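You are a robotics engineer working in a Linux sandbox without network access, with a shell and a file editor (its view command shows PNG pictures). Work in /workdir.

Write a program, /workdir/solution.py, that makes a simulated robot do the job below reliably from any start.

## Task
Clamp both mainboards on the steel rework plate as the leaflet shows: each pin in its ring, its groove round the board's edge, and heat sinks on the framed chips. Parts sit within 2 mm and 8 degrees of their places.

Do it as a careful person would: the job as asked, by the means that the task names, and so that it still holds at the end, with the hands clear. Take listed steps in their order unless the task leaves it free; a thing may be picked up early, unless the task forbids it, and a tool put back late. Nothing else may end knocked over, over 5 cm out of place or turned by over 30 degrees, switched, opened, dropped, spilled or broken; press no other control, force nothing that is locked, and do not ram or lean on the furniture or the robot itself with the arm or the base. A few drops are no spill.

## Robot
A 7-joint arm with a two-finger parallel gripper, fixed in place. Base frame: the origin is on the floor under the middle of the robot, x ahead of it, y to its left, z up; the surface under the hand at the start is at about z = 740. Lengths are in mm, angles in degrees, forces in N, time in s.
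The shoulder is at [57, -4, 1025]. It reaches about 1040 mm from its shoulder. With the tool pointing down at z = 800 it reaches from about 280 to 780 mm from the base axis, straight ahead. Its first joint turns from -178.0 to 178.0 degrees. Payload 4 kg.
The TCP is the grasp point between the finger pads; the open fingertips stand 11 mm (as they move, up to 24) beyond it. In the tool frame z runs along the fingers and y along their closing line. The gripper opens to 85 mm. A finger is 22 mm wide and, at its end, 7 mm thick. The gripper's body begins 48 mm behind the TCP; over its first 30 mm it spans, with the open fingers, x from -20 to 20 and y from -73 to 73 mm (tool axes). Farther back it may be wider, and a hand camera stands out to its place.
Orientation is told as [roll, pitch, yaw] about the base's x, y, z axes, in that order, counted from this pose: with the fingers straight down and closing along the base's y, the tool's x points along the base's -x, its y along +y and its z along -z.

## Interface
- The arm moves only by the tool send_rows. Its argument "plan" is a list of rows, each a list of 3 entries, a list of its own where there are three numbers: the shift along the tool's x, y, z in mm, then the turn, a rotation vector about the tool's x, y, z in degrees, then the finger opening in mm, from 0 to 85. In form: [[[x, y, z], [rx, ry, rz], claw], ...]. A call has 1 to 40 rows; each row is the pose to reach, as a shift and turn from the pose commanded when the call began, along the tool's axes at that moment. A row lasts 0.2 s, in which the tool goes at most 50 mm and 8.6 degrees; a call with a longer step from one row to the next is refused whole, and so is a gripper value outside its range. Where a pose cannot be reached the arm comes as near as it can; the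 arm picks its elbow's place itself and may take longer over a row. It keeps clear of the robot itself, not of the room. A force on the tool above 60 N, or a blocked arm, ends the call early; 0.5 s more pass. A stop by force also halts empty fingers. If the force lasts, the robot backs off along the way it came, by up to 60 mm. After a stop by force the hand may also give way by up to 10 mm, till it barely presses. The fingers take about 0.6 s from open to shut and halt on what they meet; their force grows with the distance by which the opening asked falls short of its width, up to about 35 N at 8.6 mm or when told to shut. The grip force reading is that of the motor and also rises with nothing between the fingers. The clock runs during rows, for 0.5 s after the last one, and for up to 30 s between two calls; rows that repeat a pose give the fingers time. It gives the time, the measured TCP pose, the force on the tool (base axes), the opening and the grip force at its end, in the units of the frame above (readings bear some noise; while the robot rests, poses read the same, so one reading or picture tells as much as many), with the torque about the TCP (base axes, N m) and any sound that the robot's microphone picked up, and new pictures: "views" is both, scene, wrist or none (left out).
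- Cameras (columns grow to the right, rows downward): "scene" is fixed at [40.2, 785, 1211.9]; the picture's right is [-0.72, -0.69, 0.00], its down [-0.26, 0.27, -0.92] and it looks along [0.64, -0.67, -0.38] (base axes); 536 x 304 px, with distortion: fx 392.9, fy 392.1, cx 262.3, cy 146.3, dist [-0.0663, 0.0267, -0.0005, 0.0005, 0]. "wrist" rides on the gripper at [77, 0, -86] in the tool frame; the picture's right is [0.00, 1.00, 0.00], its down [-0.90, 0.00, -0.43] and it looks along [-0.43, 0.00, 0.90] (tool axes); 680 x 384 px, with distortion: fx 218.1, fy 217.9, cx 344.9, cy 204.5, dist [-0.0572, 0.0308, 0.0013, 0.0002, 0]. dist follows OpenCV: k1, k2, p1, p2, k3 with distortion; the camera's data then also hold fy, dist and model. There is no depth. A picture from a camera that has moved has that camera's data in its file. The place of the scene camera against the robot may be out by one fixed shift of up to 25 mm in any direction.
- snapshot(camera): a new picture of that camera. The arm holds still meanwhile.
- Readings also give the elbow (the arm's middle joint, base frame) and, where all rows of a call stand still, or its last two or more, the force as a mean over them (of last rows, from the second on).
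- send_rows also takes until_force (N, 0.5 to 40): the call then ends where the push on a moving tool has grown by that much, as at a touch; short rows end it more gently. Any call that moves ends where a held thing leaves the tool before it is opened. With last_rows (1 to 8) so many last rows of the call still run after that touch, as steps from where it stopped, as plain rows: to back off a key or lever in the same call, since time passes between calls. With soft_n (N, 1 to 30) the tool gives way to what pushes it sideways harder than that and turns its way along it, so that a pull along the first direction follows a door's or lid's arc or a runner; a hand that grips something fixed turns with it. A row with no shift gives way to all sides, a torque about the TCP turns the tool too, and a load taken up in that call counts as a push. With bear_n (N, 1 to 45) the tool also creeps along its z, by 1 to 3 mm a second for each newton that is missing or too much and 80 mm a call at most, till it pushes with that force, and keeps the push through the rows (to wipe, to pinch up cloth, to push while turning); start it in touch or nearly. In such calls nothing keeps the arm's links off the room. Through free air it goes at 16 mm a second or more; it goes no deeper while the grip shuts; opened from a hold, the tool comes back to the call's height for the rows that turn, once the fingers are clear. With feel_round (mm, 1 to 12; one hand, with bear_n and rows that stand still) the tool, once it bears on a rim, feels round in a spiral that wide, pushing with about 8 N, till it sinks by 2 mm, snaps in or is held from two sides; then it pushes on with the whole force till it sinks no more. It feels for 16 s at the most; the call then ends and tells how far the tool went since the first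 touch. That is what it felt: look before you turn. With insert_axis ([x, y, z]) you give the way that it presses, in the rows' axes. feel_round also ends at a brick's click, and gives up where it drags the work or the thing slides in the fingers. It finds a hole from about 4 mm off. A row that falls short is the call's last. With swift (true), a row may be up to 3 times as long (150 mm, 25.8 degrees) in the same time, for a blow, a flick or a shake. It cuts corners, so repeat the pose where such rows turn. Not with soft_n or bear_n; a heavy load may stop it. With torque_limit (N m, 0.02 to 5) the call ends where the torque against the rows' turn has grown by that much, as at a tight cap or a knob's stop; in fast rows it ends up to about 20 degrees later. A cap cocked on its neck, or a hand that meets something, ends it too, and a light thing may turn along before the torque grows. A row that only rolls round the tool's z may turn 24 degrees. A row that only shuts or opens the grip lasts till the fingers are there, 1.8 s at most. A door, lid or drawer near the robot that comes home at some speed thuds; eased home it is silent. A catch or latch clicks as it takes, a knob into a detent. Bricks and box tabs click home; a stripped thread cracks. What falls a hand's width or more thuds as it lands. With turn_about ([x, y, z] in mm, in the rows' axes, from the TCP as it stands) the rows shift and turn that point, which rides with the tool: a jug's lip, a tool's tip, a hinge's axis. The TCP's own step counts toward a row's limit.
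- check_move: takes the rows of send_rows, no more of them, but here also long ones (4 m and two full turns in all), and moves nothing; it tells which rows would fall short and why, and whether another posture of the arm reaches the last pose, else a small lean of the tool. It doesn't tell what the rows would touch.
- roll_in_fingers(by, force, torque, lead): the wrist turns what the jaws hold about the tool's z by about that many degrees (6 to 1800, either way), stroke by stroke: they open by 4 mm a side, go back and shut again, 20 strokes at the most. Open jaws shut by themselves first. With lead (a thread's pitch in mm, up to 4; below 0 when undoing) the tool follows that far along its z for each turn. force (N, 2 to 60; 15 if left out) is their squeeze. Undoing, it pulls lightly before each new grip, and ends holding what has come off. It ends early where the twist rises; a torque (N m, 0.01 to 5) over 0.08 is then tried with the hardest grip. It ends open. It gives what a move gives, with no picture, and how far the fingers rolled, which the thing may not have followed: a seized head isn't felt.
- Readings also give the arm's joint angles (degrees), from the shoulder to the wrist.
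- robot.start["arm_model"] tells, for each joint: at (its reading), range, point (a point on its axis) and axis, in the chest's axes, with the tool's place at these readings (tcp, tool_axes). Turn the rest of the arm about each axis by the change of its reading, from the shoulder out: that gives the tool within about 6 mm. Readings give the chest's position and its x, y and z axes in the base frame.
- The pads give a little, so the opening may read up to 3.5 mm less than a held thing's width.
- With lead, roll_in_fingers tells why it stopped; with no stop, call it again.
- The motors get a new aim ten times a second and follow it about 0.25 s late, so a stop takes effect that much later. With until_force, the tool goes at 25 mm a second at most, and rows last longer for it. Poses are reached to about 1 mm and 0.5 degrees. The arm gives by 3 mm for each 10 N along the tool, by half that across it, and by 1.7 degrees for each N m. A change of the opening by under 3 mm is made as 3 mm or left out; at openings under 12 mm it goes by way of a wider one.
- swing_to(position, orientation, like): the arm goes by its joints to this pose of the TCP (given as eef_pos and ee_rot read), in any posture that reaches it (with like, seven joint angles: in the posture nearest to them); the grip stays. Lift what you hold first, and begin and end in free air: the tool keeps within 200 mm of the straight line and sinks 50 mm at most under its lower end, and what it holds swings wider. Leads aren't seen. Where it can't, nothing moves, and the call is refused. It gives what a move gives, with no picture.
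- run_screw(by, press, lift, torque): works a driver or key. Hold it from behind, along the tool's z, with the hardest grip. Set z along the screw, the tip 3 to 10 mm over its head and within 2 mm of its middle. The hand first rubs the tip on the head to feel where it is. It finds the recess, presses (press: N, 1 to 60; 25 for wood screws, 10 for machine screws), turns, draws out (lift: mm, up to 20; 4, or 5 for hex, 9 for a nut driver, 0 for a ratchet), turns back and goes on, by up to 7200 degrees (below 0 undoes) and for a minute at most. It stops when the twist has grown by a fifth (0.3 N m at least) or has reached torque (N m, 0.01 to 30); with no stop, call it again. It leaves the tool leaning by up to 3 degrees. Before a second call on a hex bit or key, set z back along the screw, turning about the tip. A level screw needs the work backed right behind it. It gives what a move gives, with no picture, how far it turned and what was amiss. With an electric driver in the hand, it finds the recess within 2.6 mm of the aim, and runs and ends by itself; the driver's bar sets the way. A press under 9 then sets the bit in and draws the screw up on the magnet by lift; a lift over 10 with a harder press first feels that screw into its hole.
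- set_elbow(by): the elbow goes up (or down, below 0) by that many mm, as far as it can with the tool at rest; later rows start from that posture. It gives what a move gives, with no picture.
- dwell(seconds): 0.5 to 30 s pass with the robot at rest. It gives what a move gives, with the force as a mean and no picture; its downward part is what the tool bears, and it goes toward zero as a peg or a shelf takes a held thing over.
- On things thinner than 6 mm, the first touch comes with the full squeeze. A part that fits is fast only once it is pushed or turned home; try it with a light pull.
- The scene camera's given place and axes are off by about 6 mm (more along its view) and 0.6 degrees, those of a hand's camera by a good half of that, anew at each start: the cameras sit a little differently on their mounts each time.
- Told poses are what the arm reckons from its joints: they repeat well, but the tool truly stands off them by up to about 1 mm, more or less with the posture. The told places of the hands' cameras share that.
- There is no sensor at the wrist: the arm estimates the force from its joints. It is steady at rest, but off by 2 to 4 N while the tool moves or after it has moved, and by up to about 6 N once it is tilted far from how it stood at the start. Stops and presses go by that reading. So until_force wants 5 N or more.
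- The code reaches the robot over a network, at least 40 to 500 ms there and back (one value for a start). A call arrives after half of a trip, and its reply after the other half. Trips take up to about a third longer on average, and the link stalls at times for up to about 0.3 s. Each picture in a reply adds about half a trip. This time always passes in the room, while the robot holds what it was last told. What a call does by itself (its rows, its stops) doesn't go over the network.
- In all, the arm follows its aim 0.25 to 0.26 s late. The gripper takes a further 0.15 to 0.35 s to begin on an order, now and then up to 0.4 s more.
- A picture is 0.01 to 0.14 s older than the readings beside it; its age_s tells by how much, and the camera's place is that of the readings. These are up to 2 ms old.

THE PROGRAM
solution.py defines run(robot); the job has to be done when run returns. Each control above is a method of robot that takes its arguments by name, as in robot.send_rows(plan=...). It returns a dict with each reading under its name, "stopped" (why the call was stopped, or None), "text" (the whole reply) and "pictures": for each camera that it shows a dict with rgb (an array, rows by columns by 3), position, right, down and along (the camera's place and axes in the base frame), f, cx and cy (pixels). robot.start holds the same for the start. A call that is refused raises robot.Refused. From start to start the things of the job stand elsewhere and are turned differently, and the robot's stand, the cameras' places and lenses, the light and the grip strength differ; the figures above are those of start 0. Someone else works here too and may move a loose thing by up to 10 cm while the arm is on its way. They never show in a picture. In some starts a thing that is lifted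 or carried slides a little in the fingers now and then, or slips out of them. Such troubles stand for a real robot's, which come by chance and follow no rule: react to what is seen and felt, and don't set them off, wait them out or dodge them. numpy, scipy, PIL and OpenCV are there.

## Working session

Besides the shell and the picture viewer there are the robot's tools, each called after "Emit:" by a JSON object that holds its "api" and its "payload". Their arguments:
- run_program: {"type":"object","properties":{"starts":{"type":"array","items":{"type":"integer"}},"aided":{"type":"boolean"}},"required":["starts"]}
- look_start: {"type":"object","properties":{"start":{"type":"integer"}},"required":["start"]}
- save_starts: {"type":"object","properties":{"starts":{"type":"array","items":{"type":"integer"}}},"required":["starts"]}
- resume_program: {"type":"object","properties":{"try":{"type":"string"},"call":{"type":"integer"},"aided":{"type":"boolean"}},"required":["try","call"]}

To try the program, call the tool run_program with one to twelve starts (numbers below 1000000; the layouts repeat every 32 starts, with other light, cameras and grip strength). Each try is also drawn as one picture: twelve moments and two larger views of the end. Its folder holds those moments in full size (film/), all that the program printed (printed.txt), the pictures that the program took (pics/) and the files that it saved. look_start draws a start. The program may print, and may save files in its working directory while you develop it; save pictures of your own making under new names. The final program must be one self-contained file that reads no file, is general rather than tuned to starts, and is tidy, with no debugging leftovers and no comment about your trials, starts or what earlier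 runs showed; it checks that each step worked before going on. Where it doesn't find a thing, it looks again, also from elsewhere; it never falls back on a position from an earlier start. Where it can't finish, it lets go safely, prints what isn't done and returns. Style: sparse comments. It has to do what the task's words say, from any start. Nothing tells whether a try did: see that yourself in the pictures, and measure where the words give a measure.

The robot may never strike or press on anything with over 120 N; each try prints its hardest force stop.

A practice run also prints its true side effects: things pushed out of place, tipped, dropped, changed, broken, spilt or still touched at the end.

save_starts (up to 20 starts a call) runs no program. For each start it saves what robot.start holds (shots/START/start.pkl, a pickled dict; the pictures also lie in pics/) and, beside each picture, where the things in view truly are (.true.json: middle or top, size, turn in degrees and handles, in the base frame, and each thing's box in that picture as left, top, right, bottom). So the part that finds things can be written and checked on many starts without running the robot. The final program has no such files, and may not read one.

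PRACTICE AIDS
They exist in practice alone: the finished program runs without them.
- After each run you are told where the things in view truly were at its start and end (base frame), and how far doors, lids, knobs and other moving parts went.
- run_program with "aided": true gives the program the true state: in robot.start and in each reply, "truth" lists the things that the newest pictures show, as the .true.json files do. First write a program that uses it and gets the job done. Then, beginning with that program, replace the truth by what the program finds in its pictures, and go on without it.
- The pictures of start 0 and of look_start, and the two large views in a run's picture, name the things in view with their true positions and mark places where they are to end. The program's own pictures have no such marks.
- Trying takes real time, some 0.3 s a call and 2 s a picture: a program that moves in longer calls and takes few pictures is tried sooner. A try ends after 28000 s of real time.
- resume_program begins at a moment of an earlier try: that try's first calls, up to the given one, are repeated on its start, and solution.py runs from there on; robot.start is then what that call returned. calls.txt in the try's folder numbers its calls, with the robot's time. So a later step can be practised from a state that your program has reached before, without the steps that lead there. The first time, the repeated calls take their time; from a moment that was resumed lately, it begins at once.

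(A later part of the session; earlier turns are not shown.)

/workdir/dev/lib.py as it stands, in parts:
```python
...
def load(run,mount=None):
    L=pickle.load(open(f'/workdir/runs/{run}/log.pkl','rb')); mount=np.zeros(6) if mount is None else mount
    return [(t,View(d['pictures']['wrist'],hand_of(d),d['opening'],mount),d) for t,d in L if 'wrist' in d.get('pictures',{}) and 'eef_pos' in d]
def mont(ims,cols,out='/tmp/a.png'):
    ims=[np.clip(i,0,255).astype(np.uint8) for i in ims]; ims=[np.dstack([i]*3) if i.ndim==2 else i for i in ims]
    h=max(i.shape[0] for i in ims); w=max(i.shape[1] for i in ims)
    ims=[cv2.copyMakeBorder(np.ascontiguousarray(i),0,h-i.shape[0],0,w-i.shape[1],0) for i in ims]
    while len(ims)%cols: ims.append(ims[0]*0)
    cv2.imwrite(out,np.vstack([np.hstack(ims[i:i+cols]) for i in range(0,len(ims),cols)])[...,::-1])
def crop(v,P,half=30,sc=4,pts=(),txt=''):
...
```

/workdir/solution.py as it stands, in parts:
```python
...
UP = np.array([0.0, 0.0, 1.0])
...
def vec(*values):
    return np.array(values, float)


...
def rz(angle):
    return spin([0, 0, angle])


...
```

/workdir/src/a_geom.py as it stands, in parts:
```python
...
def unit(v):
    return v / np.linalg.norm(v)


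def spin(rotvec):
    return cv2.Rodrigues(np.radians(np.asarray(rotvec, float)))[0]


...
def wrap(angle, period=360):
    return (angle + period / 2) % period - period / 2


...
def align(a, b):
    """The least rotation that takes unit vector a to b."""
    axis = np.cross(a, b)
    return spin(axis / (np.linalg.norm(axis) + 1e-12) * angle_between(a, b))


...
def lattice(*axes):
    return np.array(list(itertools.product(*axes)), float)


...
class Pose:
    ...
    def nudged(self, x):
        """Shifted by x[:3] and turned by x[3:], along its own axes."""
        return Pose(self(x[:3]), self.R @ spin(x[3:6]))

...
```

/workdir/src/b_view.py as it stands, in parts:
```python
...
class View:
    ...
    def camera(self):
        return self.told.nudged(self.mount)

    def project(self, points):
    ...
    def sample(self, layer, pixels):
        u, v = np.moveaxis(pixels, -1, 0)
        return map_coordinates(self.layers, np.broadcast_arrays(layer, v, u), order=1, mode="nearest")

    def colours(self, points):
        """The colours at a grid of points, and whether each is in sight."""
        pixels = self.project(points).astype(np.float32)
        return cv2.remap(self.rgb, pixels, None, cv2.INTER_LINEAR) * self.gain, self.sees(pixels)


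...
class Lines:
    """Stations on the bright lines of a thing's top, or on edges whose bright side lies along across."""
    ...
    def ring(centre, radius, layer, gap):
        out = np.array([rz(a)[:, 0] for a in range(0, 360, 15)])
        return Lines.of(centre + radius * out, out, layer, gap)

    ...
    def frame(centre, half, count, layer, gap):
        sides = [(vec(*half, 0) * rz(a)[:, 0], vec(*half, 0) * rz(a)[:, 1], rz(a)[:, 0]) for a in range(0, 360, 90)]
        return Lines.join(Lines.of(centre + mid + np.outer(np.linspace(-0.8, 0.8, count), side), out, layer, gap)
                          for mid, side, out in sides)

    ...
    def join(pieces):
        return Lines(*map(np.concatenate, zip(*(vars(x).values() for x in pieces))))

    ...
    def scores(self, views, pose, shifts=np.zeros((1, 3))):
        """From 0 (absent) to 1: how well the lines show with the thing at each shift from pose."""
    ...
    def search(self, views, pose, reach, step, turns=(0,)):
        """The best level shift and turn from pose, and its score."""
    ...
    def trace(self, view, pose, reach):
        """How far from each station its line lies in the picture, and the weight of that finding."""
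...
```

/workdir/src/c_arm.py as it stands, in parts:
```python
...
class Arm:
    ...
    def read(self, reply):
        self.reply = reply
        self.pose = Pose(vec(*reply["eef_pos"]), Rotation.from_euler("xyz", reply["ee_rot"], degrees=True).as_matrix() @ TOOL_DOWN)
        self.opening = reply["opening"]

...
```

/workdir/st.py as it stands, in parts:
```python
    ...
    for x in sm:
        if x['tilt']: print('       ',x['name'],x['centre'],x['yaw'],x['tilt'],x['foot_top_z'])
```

View /tmp/a.png

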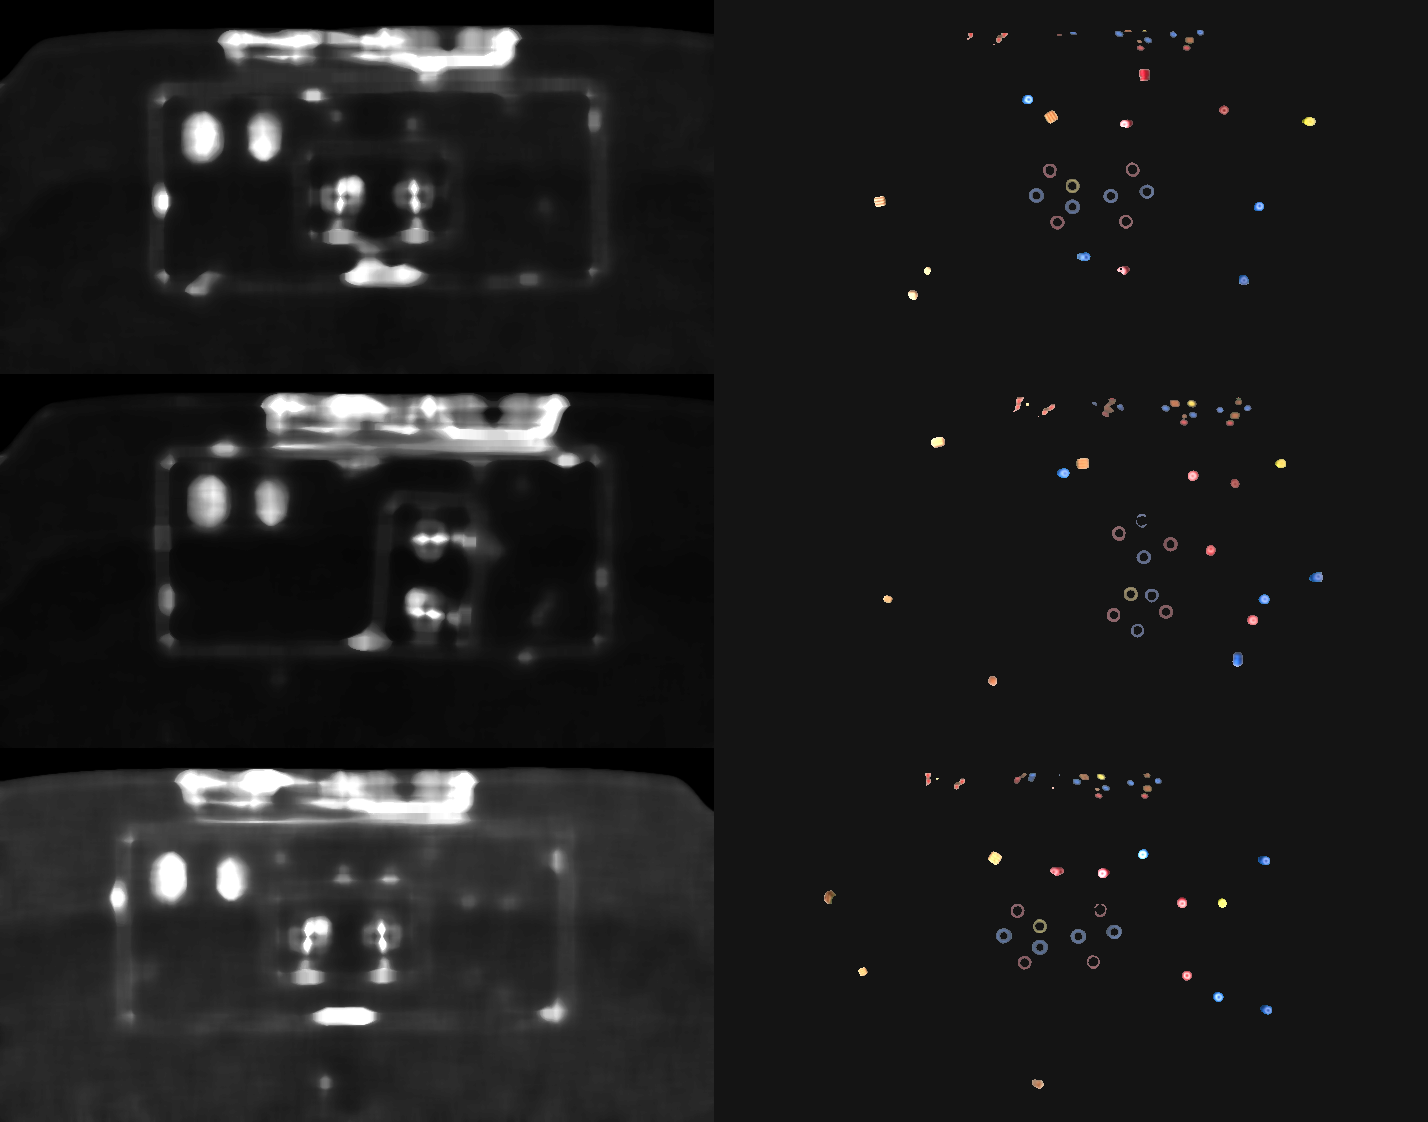

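```bash
cd /workdir && cat > /tmp/a.py <<'E'
exec(open('dev/lib.py').read())
cal=pickle.load(open('dev/cal.pkl','rb'))
ims=[]
for s in (4,10,29):
    V=load(f'008_start{s}',cal[s][0])
    for t,v,d in V:
        if 'main' in t:
            P=Pose(vec(*d['info']['centre'][:2],755.6),rz(d['info']['yaw']))
            X,Y=np.meshgrid(np.arange(-28,28,.18),np.arange(40,-40,-.18)); 
            px=v.project(P(np.dstack([X,Y,X*0]))).astype(np.float32)
            ims.append(cv2.remap(v.rgb,px,None,cv2.INTER_CUBIC)*v.gain*1.2)
mont(ims,4)
E
python /tmp/a.py
```

```text
(no output)
```

View /tmp/a.png

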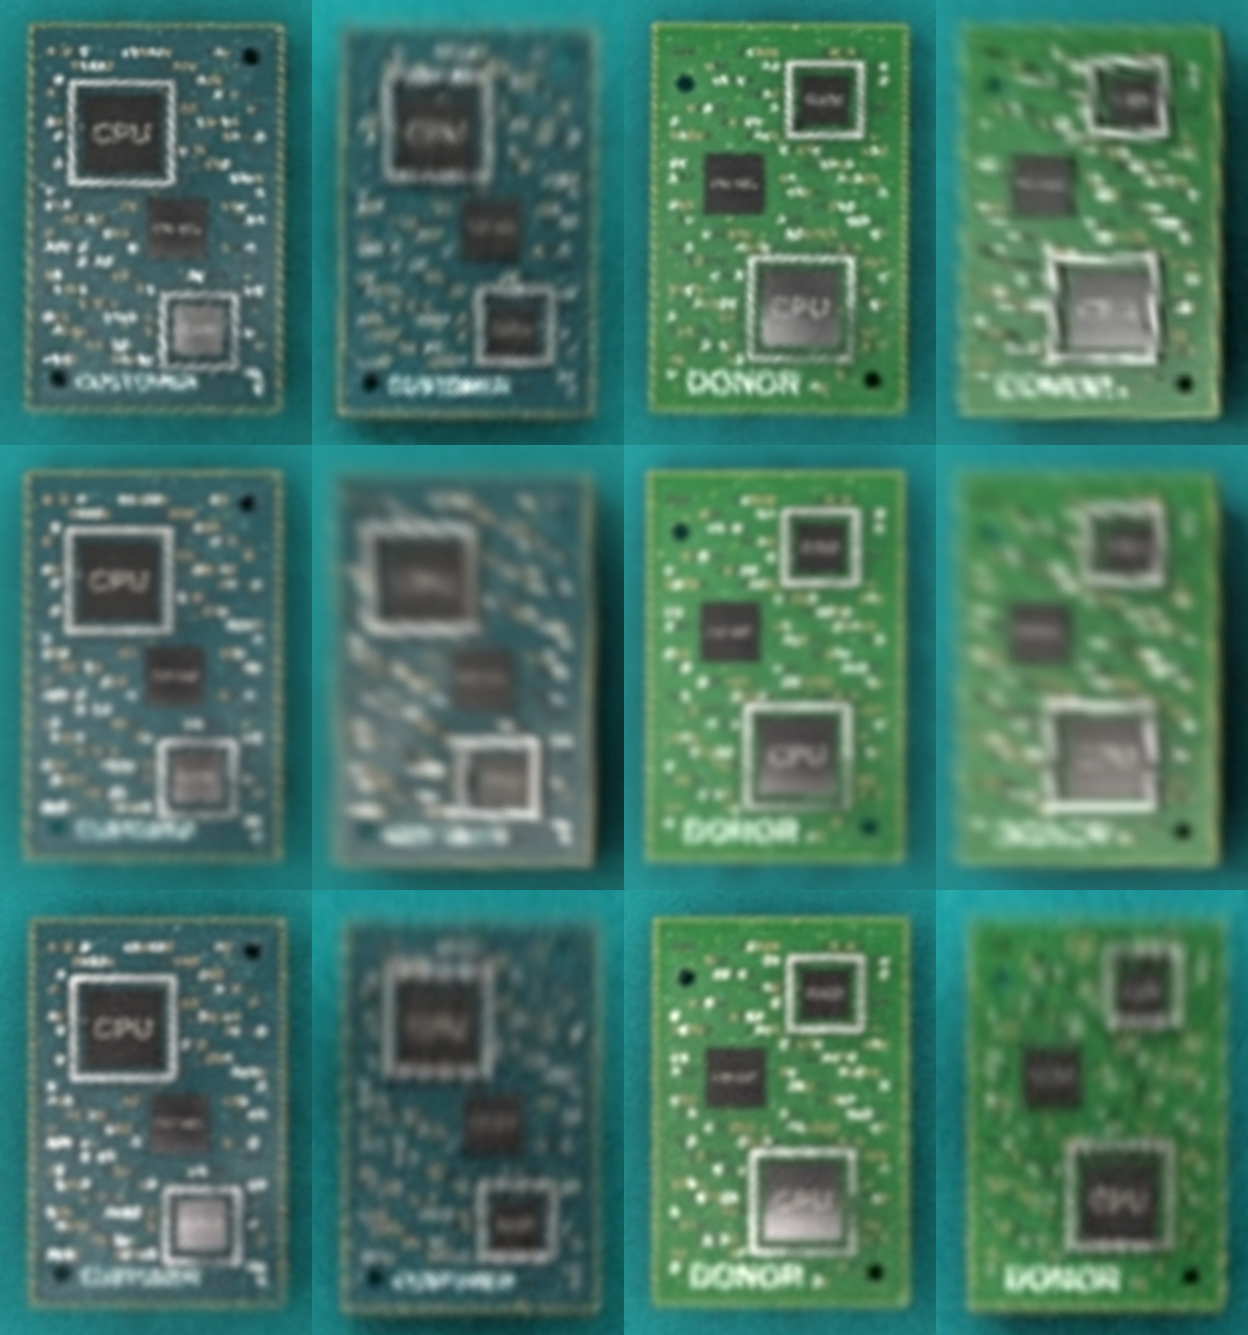

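```bash
cd /workdir && cat > /tmp/a.py <<'E'
exec(open('dev/lib.py').read())
cal=pickle.load(open('dev/cal.pkl','rb'))
M={'cus':[(-6.9,15.3,8.9),(7.5,-19.8,6.5)],'don':[(3.8,-16.4,8.9),(7.9,20.8,6.5)]}
data={'cus':[],'don':[]}
for s in (4,10,20,27,28,29):
    V=load(f'008_start{s}',cal[s][0])
    for k in data:
        w=[(v,d) for t,v,d in V if t.startswith(k)]; d=w[0][1]
        data[k].append(([v for v,_ in w],Pose(vec(*d['info']['centre'][:2],755.6),rz(d['info']['yaw']))))
for k in data:
    m=np.r_[np.ravel(M[k]),0.5,22.7,34.7]
    def model(m): return Lines.join([Lines.frame(vec(m[0],m[1],m[6]),(m[2],m[2]),7,WHITE,1.2),Lines.frame(vec(m[3],m[4],m[6]),(m[5],m[5]),5,WHITE,1.2),Lines.frame(vec(0,0,0),m[7:9],10,WARM,1.2)])
    vp=[(v,model(m).search([v],P,3,.5,(-1,0,1))[0]) for vs,P in data[k] for v in vs]
    for it in range(3):
        L=model(m); vp=[(v,L.fit([v],P,[1,1,1,.2,.2,1])[0]) for v,P in vp]
        tr=[L.trace(v,P,1.5) for v,P in vp]
        def res(x):
            L=model(x[:9]); out=[]
            for i,((v,P),(at,n,o,w)) in enumerate(zip(vp,tr)):
                y=x[9+6*i:15+6*i]
                out+=[(((v.project(P.nudged(y)(L.points))-at)*n).sum(1)-o)*w**.5,y[3:5]*2,[(P.p[2]+y[2]-755.6)*.3]]
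            return np.concatenate(out)
        r=least_squares(res,np.r_[m,np.zeros(6*len(vp))],loss='soft_l1',f_scale=.2); m=r.x[:9]
        vp=[(v,P.nudged(r.x[9+6*i:15+6*i])) for i,(v,P) in enumerate(vp)]
    print(k,m,r.fun.std())
    L=model(m)
    for i,(vs,P0) in enumerate(data[k]):
        a,b=vp[2*i][1],vp[2*i+1][1]; Q,q=L.fit(vs,a,[1,1,2,3,3,1])
        print('  ',P0.p[:2],a.p,b.p-a.p,round(a.yaw,2),round(b.yaw,2),'joint',Q.p,round(Q.tilt,2),round(q,2),[L.scores([v],P)[0].round(2) for v,P in vp[2*i:2*i+2]])
E
python /tmp/a.py
```

```text
cus [ -6.07  14.94   8.84   7.88 -20.08   6.35   2.56  22.59  34.56] 0.1332012315768312
   [654. 225.] [654.98 225.14 755.36] [-1.06 -0.05  0.21] -89.24 -89.36 joint [654.96 225.05 754.62] 1.22 0.73 [np.float64(0.71), np.float64(0.51)]
   [669. 214.] [669.46 214.51 755.9 ] [-1.2  -0.09  0.13] -90.0 -89.99 joint [669.46 214.51 755.87] 0.16 0.53 [np.float64(0.65), np.float64(0.4)]
   [665. 235.] [666.29 235.28 755.85] [-0.96 -0.3  -0.57] -89.95 -89.83 joint [666.32 235.26 754.88] 1.28 0.55 [np.float64(0.74), np.float64(0.48)]
   [665. 285.] [665.99 285.3  755.4 ] [-0.48 -0.46  0.63] -89.93 -89.95 joint [665.93 285.31 755.32] 0.86 0.7 [np.float64(0.73), np.float64(0.46)]
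   [667. 273.] [666.4  273.76 755.63] [ 0.23 -0.48 -0.36] -89.46 -89.51 joint [666.39 273.67 755.57] 0.23 0.75 [np.float64(0.71), np.float64(0.51)]
   [665. 335.] [665.11 334.7  755.5 ] [-1.03 -0.22 -0.01] -89.97 -90.09 joint [665.14 334.64 754.48] 1.56 0.69 [np.float64(0.68), np.float64(0.45)]
don [  3.92 -16.12   8.85   7.93  20.9    6.32   2.56  22.45  34.42] 0.1201353473074738
   [653. 320.] [653.98 320.16 755.81] [-1.03 -0.5   0.23] -89.35 -89.3 joint [653.95 320.17 755.38] 0.62 0.51 [np.float64(0.6), np.float64(0.42)]
   [669. 309.] [669.38 309.8  755.9 ] [-1.11 -0.89  0.66] -90.05 -89.99 joint [669.36 309.82 755.33] 1.0 0.45 [np.float64(0.54), np.float64(0.36)]
   [665. 330.] [666.07 330.21 755.3 ] [-0.55  0.13 -0.22] -90.08 -90.23 joint [666.09 330.23 754.54] 1.06 0.68 [np.float64(0.68), np.float64(0.49)]
   [665. 380.] [666.04 380.41 755.42] [-0.52 -0.58 -0.02] -90.04 -89.98 joint [666.01 380.36 755.02] 0.9 0.55 [np.float64(0.64), np.float64(0.45)]
   [666. 368.] [665.93 368.67 755.43] [-0.44 -0.85  0.53] -89.49 -89.17 joint [665.91 368.66 754.99] 0.83 0.64 [np.float64(0.64), np.float64(0.43)]
   [665. 430.] [665.27 429.83 755.35] [-0.67 -0.83  0.05] -90.03 -90.14 joint [665.28 429.83 754.7 ] 0.84 0.45 [np.float64(0.55), np.float64(0.4)]
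```

```bash
cd /workdir && cat > src/b_w_things.py <<'E'


@dataclass(eq=False)
class Kind:
    """A sort of thing. Its frame has the origin in its middle and z up; a heat sink's fins run along y."""
    name: str
    size: np.ndarray
    top: Lines
    colour: str = ""

    @property
    def round(self):
        return self.name.endswith("pin")

    @cached_property
    def corners(self):
        if not self.round:
            return lattice(*[(-0.5, 0.5)] * 3) * self.size
        return np.array([rz(a) @ [r, 0, z] for a in range(0, 360, 10) for r, z in ((7.5, -7.6), (7, -8), (7.5, 7.2), (6.7, 8))])

    def depth(self, R):
        """How far it reaches below its middle in that attitude."""
        return (self.corners @ -R[2]).max()


def pin_kind(colour):
    return Kind(f"{colour} pin", vec(15, 15, 16), Lines.ring(vec(0, 0, 8), 4.0, WHITE, 2.0), colour)


def sink_kind(name, width):
    fin = width / 7
    crests = Lines.of(lattice(fin * vec(-3, -1, 1, 3), width * np.linspace(-0.35, 0.35, 5), [5.5]), vec(1, 0, 0), WARM, fin)
    ends = [Lines.of(lattice(fin * np.repeat([-3, -1, 1, 3], 2), [s * width / 2], [5.5]), vec(0, -s, 0), WARM, 0.9, True) for s in (-1, 1)]
    flanks = [Lines.of(lattice([s * width / 2], width * np.linspace(-0.35, 0.35, 5), [5.5]), vec(-s, 0, 0), WARM, 0.9, True) for s in (-1, 1)]
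    return Kind(f"{name} heat sink", vec(width, width, 11), Lines.join([crests, *ends, *flanks]), "copper")


def board_kind(name, large, small):
    return Kind(f"{name} board", vec(46, 70, 3.4), Lines.join([
        Lines.frame(vec(*large, 1.7), (8.85, 8.85), 7, WHITE, 1.2),
        Lines.frame(vec(*small, 1.7), (6.35, 6.35), 5, WHITE, 1.2),
        Lines.frame(vec(0, 0, -0.85), (22.5, 34.5), 8, WARM, 1.2)]), name)


PINS = {colour: pin_kind(colour) for colour in ("red", "blue", "yellow")}
LARGE, SMALL = sink_kind("large", 16), sink_kind("small", 11)
CUSTOMER, DONOR = board_kind("customer", (-6, 15), (8, -20)), board_kind("donor", (4, -16), (8, 21))
HUES = {"red": -3, "copper": 25, "yellow": 52, "blue": -138}


def painted(colour, rgb):
    """Where a picture shows that colour of part, with its flanks, which mirror the mat."""
    r, g, b = np.moveaxis(rgb, -1, 0)
    if colour == "red":
        return (r > 1.35 * np.maximum(g, b) + 8) & (g < 1.25 * b + 8)
    if colour == "blue":
        return (b > 1.3 * g + 8) & (b > 1.35 * r)
    return (g > 1.2 * b + 4) & ((r > 0.9 * g) | (g < 75))


def tangent_planes(view, colour, point):
    """Planes through the camera that touch the outline of the part nearest to point, as normals and offsets."""
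    eye = view.camera.p
    distance, axes = np.linalg.norm(point - eye), align(-UP, unit(point - eye))
    span = np.arange(-27, 27.1, 0.3)
    flat = lattice(span, span, [0]).reshape(len(span), len(span), 3)
    rgb, seen = view.colours(point + flat @ axes.T)
    mask = painted(colour, cv2.GaussianBlur(rgb, (0, 0), 1.2)).astype(np.uint8)
    mask = cv2.morphologyEx(mask, cv2.MORPH_CLOSE, disc(3))
    mask = cv2.morphologyEx(mask, cv2.MORPH_OPEN, disc(3))
    _, labels, stats, middles = cv2.connectedComponentsWithStats(cv2.dilate(mask, disc(8)))
    off = np.linalg.norm(middles * 0.3 - 27, axis=1) + 100 * (stats[:, cv2.CC_STAT_AREA] < 1300)
    blob = (labels == 1 + off[1:].argmin()) & (mask > 0) if off[1:].min(initial=100) < 15 else None
    if blob is None or not seen[blob].all():
        return None
    ways = np.array([rz(a)[:, 0] for a in range(0, 360, 12)])
    reach = (flat[blob] @ ways.T).max(0)
    normals = (ways + np.outer(reach / distance, UP)) @ axes.T
    normals /= np.linalg.norm(normals, axis=1, keepdims=True)
    return normals, normals @ eye


def disc(radius):
    return cv2.getStructuringElement(cv2.MORPH_ELLIPSE, (2 * radius + 1,) * 2)


def fit_solid(kind, planes, attitudes):
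    """The pose in which the solid touches all the planes, and the mean miss."""
    normals, offsets = map(np.concatenate, zip(*planes))
    A = np.vstack([np.c_[normals, np.ones(len(normals))], [0, 0, 0, 5]])
    solve = np.linalg.pinv(A)

    def placed(R):
        wanted = np.r_[offsets - (normals @ R @ kind.corners.T).max(1), 0]
        return solve @ wanted, wanted - A @ solve @ wanted

    def polish(R):
        found = least_squares(lambda x: np.r_[placed(spin(x) @ R)[1], 0.002 * x], np.zeros(3), diff_step=1e-3, x_scale=10, max_nfev=20)
        return spin(found.x) @ R, abs(found.fun).mean()

    R, miss = min(map(polish, sorted(attitudes, key=lambda R: abs(placed(R)[1]).mean())[:3]), key=lambda x: x[1])
    return Pose(placed(R)[0][:3], R), miss


ATTITUDES = [rz(a) @ spin(b * axis) for a in range(0, 360, 15) for b in (0, 25, 45, 65, 90) for axis in (vec(1, 0, 0), vec(0.7, 0.7, 0))]
QUARTER_TURNS = Rotation.create_group("O").as_matrix().round()


def facing(view, pose, normal):
    return unit(view.camera.p - pose.p) @ pose.R @ normal


def fin_evidence(kind, views, pose):
    """Positive where the faces that should show fins in that pose do."""
    width, total = kind.size[0], 0
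    x = np.linspace(-3, 3, 25)[1:] * width / 7
    faces = [(UP, lattice(x, width * np.linspace(-0.3, 0.3, 7), [5.5]))]
    faces += [(vec(0, s, 0), lattice(x, [s * width / 2], np.linspace(0.5, 4, 7))) for s in (-1, 1)]
    for view, (normal, points) in itertools.product(views, faces):
        profile = view.colours(pose(points).reshape(len(x), -1, 3))[0][..., 0].mean(1)
        ripple = profile - np.polyval(np.polyfit(x, profile, 2), x)
        swing = 2 * abs(ripple @ np.exp(7j * np.pi * x / width)) / (profile + 20).sum()
        total += np.clip(2.5 * (facing(view, pose, normal) - 0.35), 0, 1) * (min(swing, 0.25) - 0.035)
    return total


def head_evidence(kind, views, pose):
    """Positive where the pin's white ring and groove lie as in that pose."""
    total = 0
    rim = np.array([rz(a) @ [7, 0, 0] for a in range(0, 360, 10)])
    for view in views:
        end_on = facing(view, pose, UP)
        if end_on > 0.45:
            total += kind.top.fit([view], pose, [1, 1, 1e-3, 1e-3, 1e-3, 1e-3])[1] - 0.4
        if abs(end_on) < 0.6:
            side = rim[facing(view, pose, rim.T) > -1]
            head, groove = (np.ptp(view.colours(pose([side + z * UP]))[0], axis=-1).mean() for z in (3.5, -3.5))
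            total += (head - groove) / (head + groove + 10)
    return total


def recognise(colour, views, planes):
    """Kind and pose of a small part, how well its outline fits, and by how much its top is told from its other faces."""
    kinds = [LARGE, SMALL] if colour == "copper" else [PINS[colour]]
    kind, pose, miss = min(((kind, *fit_solid(kind, planes, ATTITUDES)) for kind in kinds), key=lambda x: x[2])
    evidence = head_evidence if kind.round else fin_evidence
    turns = [np.eye(3), spin([180, 0, 0])] if kind.round else [Q for Q in QUARTER_TURNS if np.allclose(abs(Q) @ kind.size, kind.size)]
    ranked = sorted(((evidence(kind, views, Pose(pose.p, pose.R @ Q)), pose.R @ Q) for Q in turns), key=lambda x: -x[0])
    score, R = ranked[0]
    rival = next(s for s, other in ranked if other[:, 2] @ R[:, 2] < 0.5 or abs(other[:, 1] @ R[:, 1]) < 0.5)
    return kind, Pose(pose.p, R), miss, score - rival
E
cat > /tmp/a.py <<'E'
exec(open('dev/lib.py').read())
cal=pickle.load(open('dev/cal.pkl','rb'))
ims=[]
for s in (4,10,20,27,28,29):
    V=load(f'008_start{s}',cal[s][0]); groups=[]
    for t,v,d in V:
        if d.get('info') and 'main' not in t:
            if groups and groups[-1][0]==d['info']: groups[-1][1].append(v)
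            else: groups.append((d['info'],[v]))
    for info,vs in groups:
        col='copper' if 'sink' in info['name'] else info['name'].split()[0]; c=vec(*info['centre'])
        t0=time.time(); pl=[tangent_planes(v,col,c+[2,-2,1]) for v in vs]
        if any(p is None for p in pl): print(s,info['name'],'none',[p is None for p in pl]); continue
        k,P,miss,mg=recognise(col,vs,pl)
        print(s,info['name'],'|',k.name,P.p-c,'tilt',info['tilt'],round(P.tilt),'yaw',info['yaw'],round(wrap(P.yaw-info['yaw'],180)),'up',P.R[:,2],'miss %.2f margin %.2f t %.2f'%(miss,mg,time.time()-t0))
        if info['tilt']:
            for v in vs: ims.append(crop(v,c,25,4,[P(k.corners),P(k.top.points)],f"{s} {miss:.2f} {mg:.2f}"))
mont(ims,6)
E
python /tmp/a.py
```

```text
4 red clamp pin | red pin [0.76 0.8  0.34] tilt 90 91 yaw -86.0 -1 up [ 1.    0.07 -0.01] miss 0.24 margin 2.33 t 0.09
4 small heat sink | small heat sink [0.33 0.6  2.61] tilt 90 88 yaw -9.0 26 up [-1.    0.02  0.04] miss 0.46 margin 0.00 t 0.10
4 large heat sink | large heat sink [0.05 0.24 1.59] tilt 0 3 yaw -58.0 1 up [0.06 0.01 1.  ] miss 0.44 margin 0.25 t 0.07
4 large heat sink | large heat sink [0.07 0.37 0.81] tilt 0 3 yaw -171.0 0 up [ 0.03 -0.04  1.  ] miss 0.45 margin 0.23 t 0.08
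4 yellow clamp pin | yellow pin [ 0.26 -0.27 -0.02] tilt 0 3 yaw -40.0 70 up [ 0.04 -0.04  1.  ] miss 0.26 margin 0.16 t 0.08
4 red clamp pin | red pin [0.85 0.62 0.54] tilt 90 92 yaw -86.0 0 up [ 1.    0.07 -0.03] miss 0.22 margin 2.29 t 0.11
4 blue clamp pin | blue pin [0.54 0.21 0.77] tilt 0 4 yaw 71.0 33 up [ 0.02 -0.06  1.  ] miss 0.13 margin 0.20 t 0.09
10 blue clamp pin | blue pin [0.66 1.27 1.62] tilt 90 90 yaw 89.0 -1 up [-1.    0.03  0.  ] miss 0.35 margin 1.18 t 0.08
10 large heat sink | large heat sink [0.23 0.76 0.79] tilt 90 89 yaw -166.0 43 up [0.97 0.24 0.02] miss 0.44 margin 0.01 t 0.08
10 large heat sink | large heat sink [0.2  1.02 1.14] tilt 0 26 yaw 5.0 6 up [ 0.41 -0.15  0.9 ] miss 0.47 margin 0.09 t 0.07
10 small heat sink | small heat sink [ 0.79  1.13 -0.6 ] tilt 0 80 yaw -106.0 1 up [ 0.94 -0.28  0.18] miss 0.52 margin 0.03 t 0.09
10 yellow clamp pin | yellow pin [0.02 0.52 0.43] tilt 0 178 yaw 177.0 63 up [-0.03  0.02 -1.  ] miss 0.34 margin 0.18 t 0.07
10 red clamp pin | red pin [ 0.65 -0.03 -0.93] tilt 0 7 yaw 62.0 -59 up [-0.07  0.11  0.99] miss 0.19 margin 0.03 t 0.07
10 blue clamp pin | blue pin [ 0.63 -0.06 -1.51] tilt 0 6 yaw 18.0 20 up [-0.06  0.09  0.99] miss 0.14 margin 0.24 t 0.07
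20 blue clamp pin | blue pin [1.27 0.36 0.34] tilt 90 95 yaw -10.0 -74 up [ 1.    0.01 -0.09] miss 0.25 margin 2.21 t 0.09
20 small heat sink | small heat sink [1.21 0.45 1.4 ] tilt 90 89 yaw 122.0 73 up [-0.54  0.84  0.01] miss 0.31 margin 0.00 t 0.12
20 large heat sink | large heat sink [0.6  0.43 1.54] tilt 0 5 yaw -107.0 1 up [ 0.09 -0.    1.  ] miss 0.44 margin 0.35 t 0.07
20 large heat sink | large heat sink [0.88 0.5  1.08] tilt 0 6 yaw -129.0 0 up [ 0.07 -0.08  0.99] miss 0.35 margin 0.28 t 0.07
20 yellow clamp pin | yellow pin [ 0.46  0.02 -0.16] tilt 0 177 yaw -156.0 -53 up [-0.02  0.05 -1.  ] miss 0.25 margin 0.01 t 0.06
20 red clamp pin | red pin [ 0.83  0.57 -0.34] tilt 0 4 yaw 179.0 -74 up [-0.01 -0.07  1.  ] miss 0.22 margin 0.24 t 0.06
20 blue clamp pin | blue pin [ 1.09  0.71 -0.37] tilt 0 4 yaw -82.0 -53 up [-0.03 -0.07  1.  ] miss 0.14 margin 0.32 t 0.07
27 large heat sink | large heat sink [ 1.74  0.07 -0.06] tilt 39 43 yaw -84.0 -6 up [-0.1   0.67  0.73] miss 0.39 margin 0.34 t 0.08
27 large heat sink | large heat sink [0.81 0.38 1.68] tilt 0 7 yaw -52.0 0 up [0.09 0.09 0.99] miss 0.42 margin 0.36 t 0.07
27 small heat sink | small heat sink [1.07 0.34 1.31] tilt 0 99 yaw 10.0 -5 up [ 0.12 -0.98 -0.15] miss 0.42 margin 0.03 t 0.08
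27 yellow clamp pin | yellow pin [ 1.61  0.13 -0.8 ] tilt 0 175 yaw -81.0 -27 up [ 0.06  0.05 -1.  ] miss 0.24 margin 0.13 t 0.06
27 red clamp pin | red pin [ 1.28  0.96 -0.12] tilt 0 7 yaw 3.0 -17 up [-0.05 -0.12  0.99] miss 0.22 margin 0.12 t 0.06
27 blue clamp pin | blue pin [ 1.51  0.28 -0.81] tilt 0 3 yaw 28.0 32 up [-0.05  0.02  1.  ] miss 0.18 margin 0.28 t 0.06
28 large heat sink | large heat sink [-0.46  0.9   0.03] tilt 30 33 yaw -118.0 0 up [0.03 0.54 0.84] miss 0.39 margin 0.30 t 0.10
28 large heat sink | large heat sink [-0.89  0.57  1.62] tilt 0 170 yaw -33.0 -90 up [-0.15  0.09 -0.98] miss 0.36 margin 0.02 t 0.08
28 small heat sink | small heat sink [-0.86  0.71  1.18] tilt 0 98 yaw 169.0 0 up [ 0.17  0.98 -0.13] miss 0.35 margin 0.02 t 0.10
28 yellow clamp pin | yellow pin [-0.24 -0.2  -0.9 ] tilt 0 177 yaw 17.0 -31 up [ 0.03  0.05 -1.  ] miss 0.22 margin 0.05 t 0.07
28 red clamp pin | red pin [0.22 0.41 0.15] tilt 0 5 yaw -126.0 50 up [-0.04 -0.07  1.  ] miss 0.22 margin 0.16 t 0.07
28 blue clamp pin | blue pin [ 0.94  0.58 -0.96] tilt 0 4 yaw 132.0 80 up [-0.07  0.    1.  ] miss 0.13 margin 0.20 t 0.06
29 blue clamp pin | blue pin [ 0.81 -0.4   1.21] tilt 90 89 yaw 90.0 -1 up [-1.    0.    0.01] miss 0.25 margin 1.04 t 0.07
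29 large heat sink | large heat sink [ 0.56 -0.38 -0.56] tilt 19 21 yaw -136.0 1 up [0.36 0.03 0.93] miss 0.42 margin 0.27 t 0.08
29 large heat sink | large heat sink [-0.06 -0.56  0.56] tilt 0 14 yaw 24.0 -1 up [0.14 0.2  0.97] miss 0.47 margin 0.15 t 0.11
29 small heat sink | small heat sink [-0.48 -0.68  1.54] tilt 0 86 yaw -35.0 1 up [0.56 0.82 0.07] miss 0.38 margin 0.00 t 0.08
29 yellow clamp pin | yellow pin [ 0.28 -0.43  1.01] tilt 0 172 yaw -4.0 34 up [-0.13 -0.   -0.99] miss 0.37 margin 0.01 t 0.06
29 red clamp pin | red pin [ 0.68 -0.11 -0.54] tilt 0 4 yaw 98.0 -52 up [-0.07 -0.04  1.  ] miss 0.16 margin 0.07 t 0.07
29 blue clamp pin | blue pin [ 0.41 -0.02 -0.94] tilt 0 6 yaw -23.0 36 up [-0.08 -0.06  0.99] miss 0.21 margin 0.12 t 0.06
```

View /tmp/a.png

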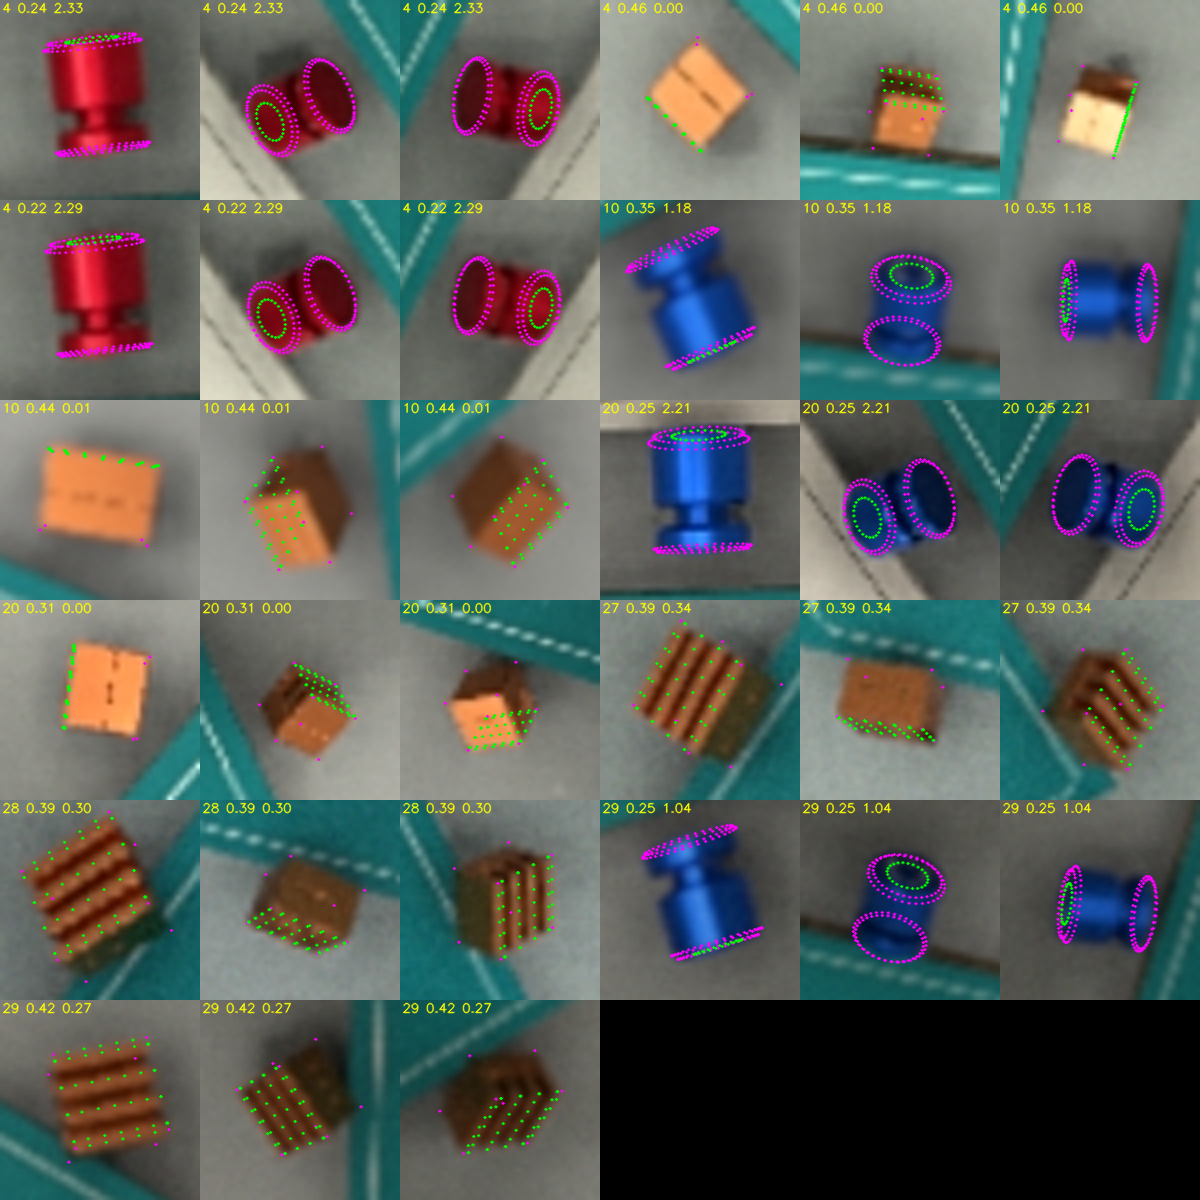

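```bash
cd /workdir && cat > /tmp/a.py <<'E'
exec(open('dev/lib.py').read())
cal=pickle.load(open('dev/cal.pkl','rb'))
ims=[]
for s in (4,10,20,27,28,29):
    V=load(f'008_start{s}',cal[s][0]); groups=[]
    for t,v,d in V:
        if d.get('info') and 'main' not in t and not d['info']['tilt']:
            if groups and groups[-1][0]==d['info']: groups[-1][1].append(v)
            else: groups.append((d['info'],[v]))
    for info,vs in groups:
        c=vec(*info['centre'][:2],info['foot_top_z'][0]+info['size'][2]/2)
        if 'pin' in info['name']:
            if s not in (4,10): continue
            L=Lines.ring(vec(0,0,8),4.3,WHITE,2.); P,sc=L.search(vs[:1],Pose(c,np.eye(3)),3,.3)
            rr=np.arange(0,9,.5); a=np.radians(np.arange(0,360,10))
            print(s,info['name'],round(sc,2),np.array([vs[0].sample(WHITE,vs[0].project(P(np.c_[r*np.cos(a),r*np.sin(a),a*0+8]))).mean() for r in rr]).round())
            for rad in (3.4,3.7,4,4.3):
                L=Lines.ring(vec(0,0,8),rad,WHITE,2.); print('    ',rad,[np.round(np.median(L.trace(v,L.fit([v],P,[1,1,1e-3,1e-3,1e-3,1e-3])[0],2)[2]),2) for v in vs],end='')
            print()
        else:
            k=LARGE if 'large' in info['name'] else SMALL
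            for v in vs:
                P,sc=k.top.search([v],Pose(c,rz(info['yaw'])),2,.25)
                X,Y=np.meshgrid(np.arange(-11,11,.15),np.arange(11,-11,-.15)); px=v.project(P(np.dstack([X,Y,X*0+5.5]))).astype(np.float32)
                im=cv2.remap(v.rgb,px,None,cv2.INTER_CUBIC)
                for q in k.top.points: cv2.circle(im,(int((q[0]+11)/.15),int((11-q[1])/.15)),1,(0,0,255),-1)
                cv2.putText(im,f'{sc:.2f} {k.top.fit([v],P,[1,1,1e-3,1e-3,1e-3,3])[1]:.2f} {P.p[0]-c[0]:.1f} {P.p[1]-c[1]:.1f}',(2,12),0,.4,(255,255,0)); ims.append(im)
mont(ims,8)
E
python /tmp/a.py
```

```text
4 yellow clamp pin 0.83 [12. 13. 14. 19. 31. 51. 76. 91. 87. 65. 42. 28. 25. 29. 36. 45. 42. 31.]
     3.4 [np.float64(0.32), np.float64(0.08)]     3.7 [np.float64(-0.22), np.float64(-0.25)]     4 [np.float64(-0.61), np.float64(-0.69)]     4.3 [np.float64(-1.34), np.float64(-1.0)]
4 blue clamp pin 0.91 [ 28.  28.  29.  31.  42.  71. 117. 151. 144. 105.  64.  41.  33.  23.  14.  14.  20.  22.]
     3.4 [np.float64(0.55), np.float64(0.29)]     3.7 [np.float64(0.04), np.float64(-0.06)]     4 [np.float64(-0.52), np.float64(-0.44)]     4.3 [np.float64(-1.23), np.float64(-0.52)]
10 yellow clamp pin 0.82 [11. 11. 15. 23. 38. 58. 78. 89. 86. 70. 50. 35. 29. 33. 42. 52. 54. 40.]
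     3.4 [np.float64(0.31), np.float64(-0.07)]     3.7 [np.float64(-0.24), np.float64(-0.42)]     4 [np.float64(-0.81), np.float64(-0.75)]     4.3 [np.float64(-1.54), np.float64(-1.08)]
10 red clamp pin 0.86 [ 13.  13.  15.  23.  43.  73. 104. 120. 116.  92.  60.  36.  25.  29.  43.  58.  62.  46.]
     3.4 [np.float64(0.42), np.float64(0.12)]     3.7 [np.float64(-0.12), np.float64(-0.21)]     4 [np.float64(-0.75), np.float64(-0.66)]     4.3 [np.float64(-1.29), np.float64(-0.66)]
10 blue clamp pin 0.89 [ 24.  24.  26.  34.  52.  84. 120. 141. 136. 108.  72.  43.  27.  19.  15.  15.  17.  19.]
     3.4 [np.float64(0.49), np.float64(0.18)]     3.7 [np.float64(-0.05), np.float64(-0.18)]     4 [np.float64(-0.57), np.float64(-0.49)]     4.3 [np.float64(-1.28), np.float64(-0.64)]
```

View /tmp/a.png

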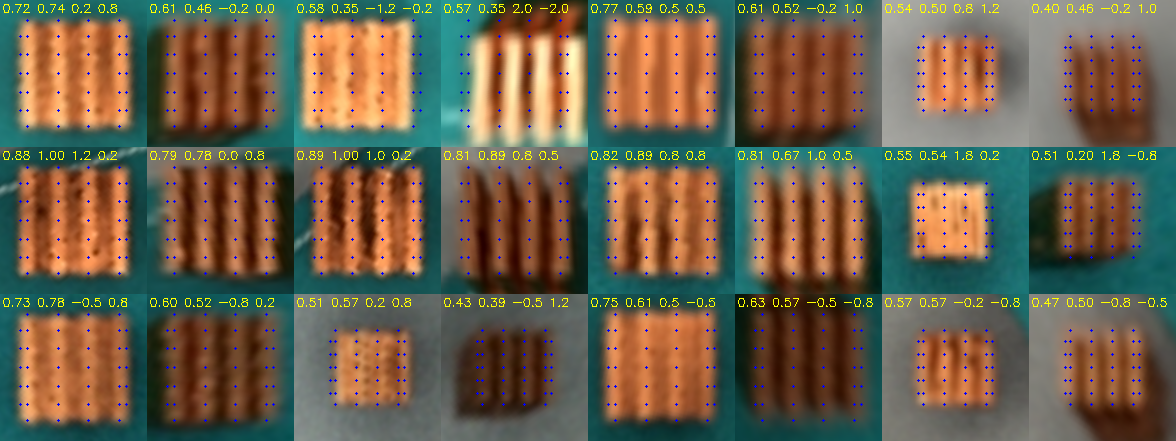

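```bash
cd /workdir && cat > /tmp/a.py <<'E'
exec(open('dev/lib.py').read())
cal=pickle.load(open('dev/cal.pkl','rb'))
ims=[]
for s in (4,10,27,28):
    V=load(f'008_start{s}',cal[s][0]); last=None; n=0
    for t,v,d in V:
        if d.get('info') and 'main' not in t and not d['info']['tilt']:
            if last!=d['info']: last=d['info']; continue
            if n>=4: continue
            n+=1
            col='copper' if 'sink' in t else t.split()[0]; point=vec(*d['info']['centre'])
            eye=v.camera.p; axes=align(-UP,unit(point-eye)); span=np.arange(-16,16.1,.3); flat=lattice(span,span,[0]).reshape(len(span),len(span),3)
            rgb,seen=v.colours(point+flat@axes.T); rgb=cv2.GaussianBlur(rgb,(0,0),1.2); m=painted(col,rgb)
            r,g,b=np.moveaxis(rgb,-1,0)
            im=rgb*1.5; im[m!=(cv2.erode(m.astype(np.uint8),disc(1))>0)]=[255,0,255]
            ims+=[cv2.resize(x,None,fx=1.5,fy=1.5,interpolation=0) for x in (im,128+500*(g-b)/(g+b+10))]
mont(ims,8)
E
python /tmp/a.py
```

```text
(no output)
```

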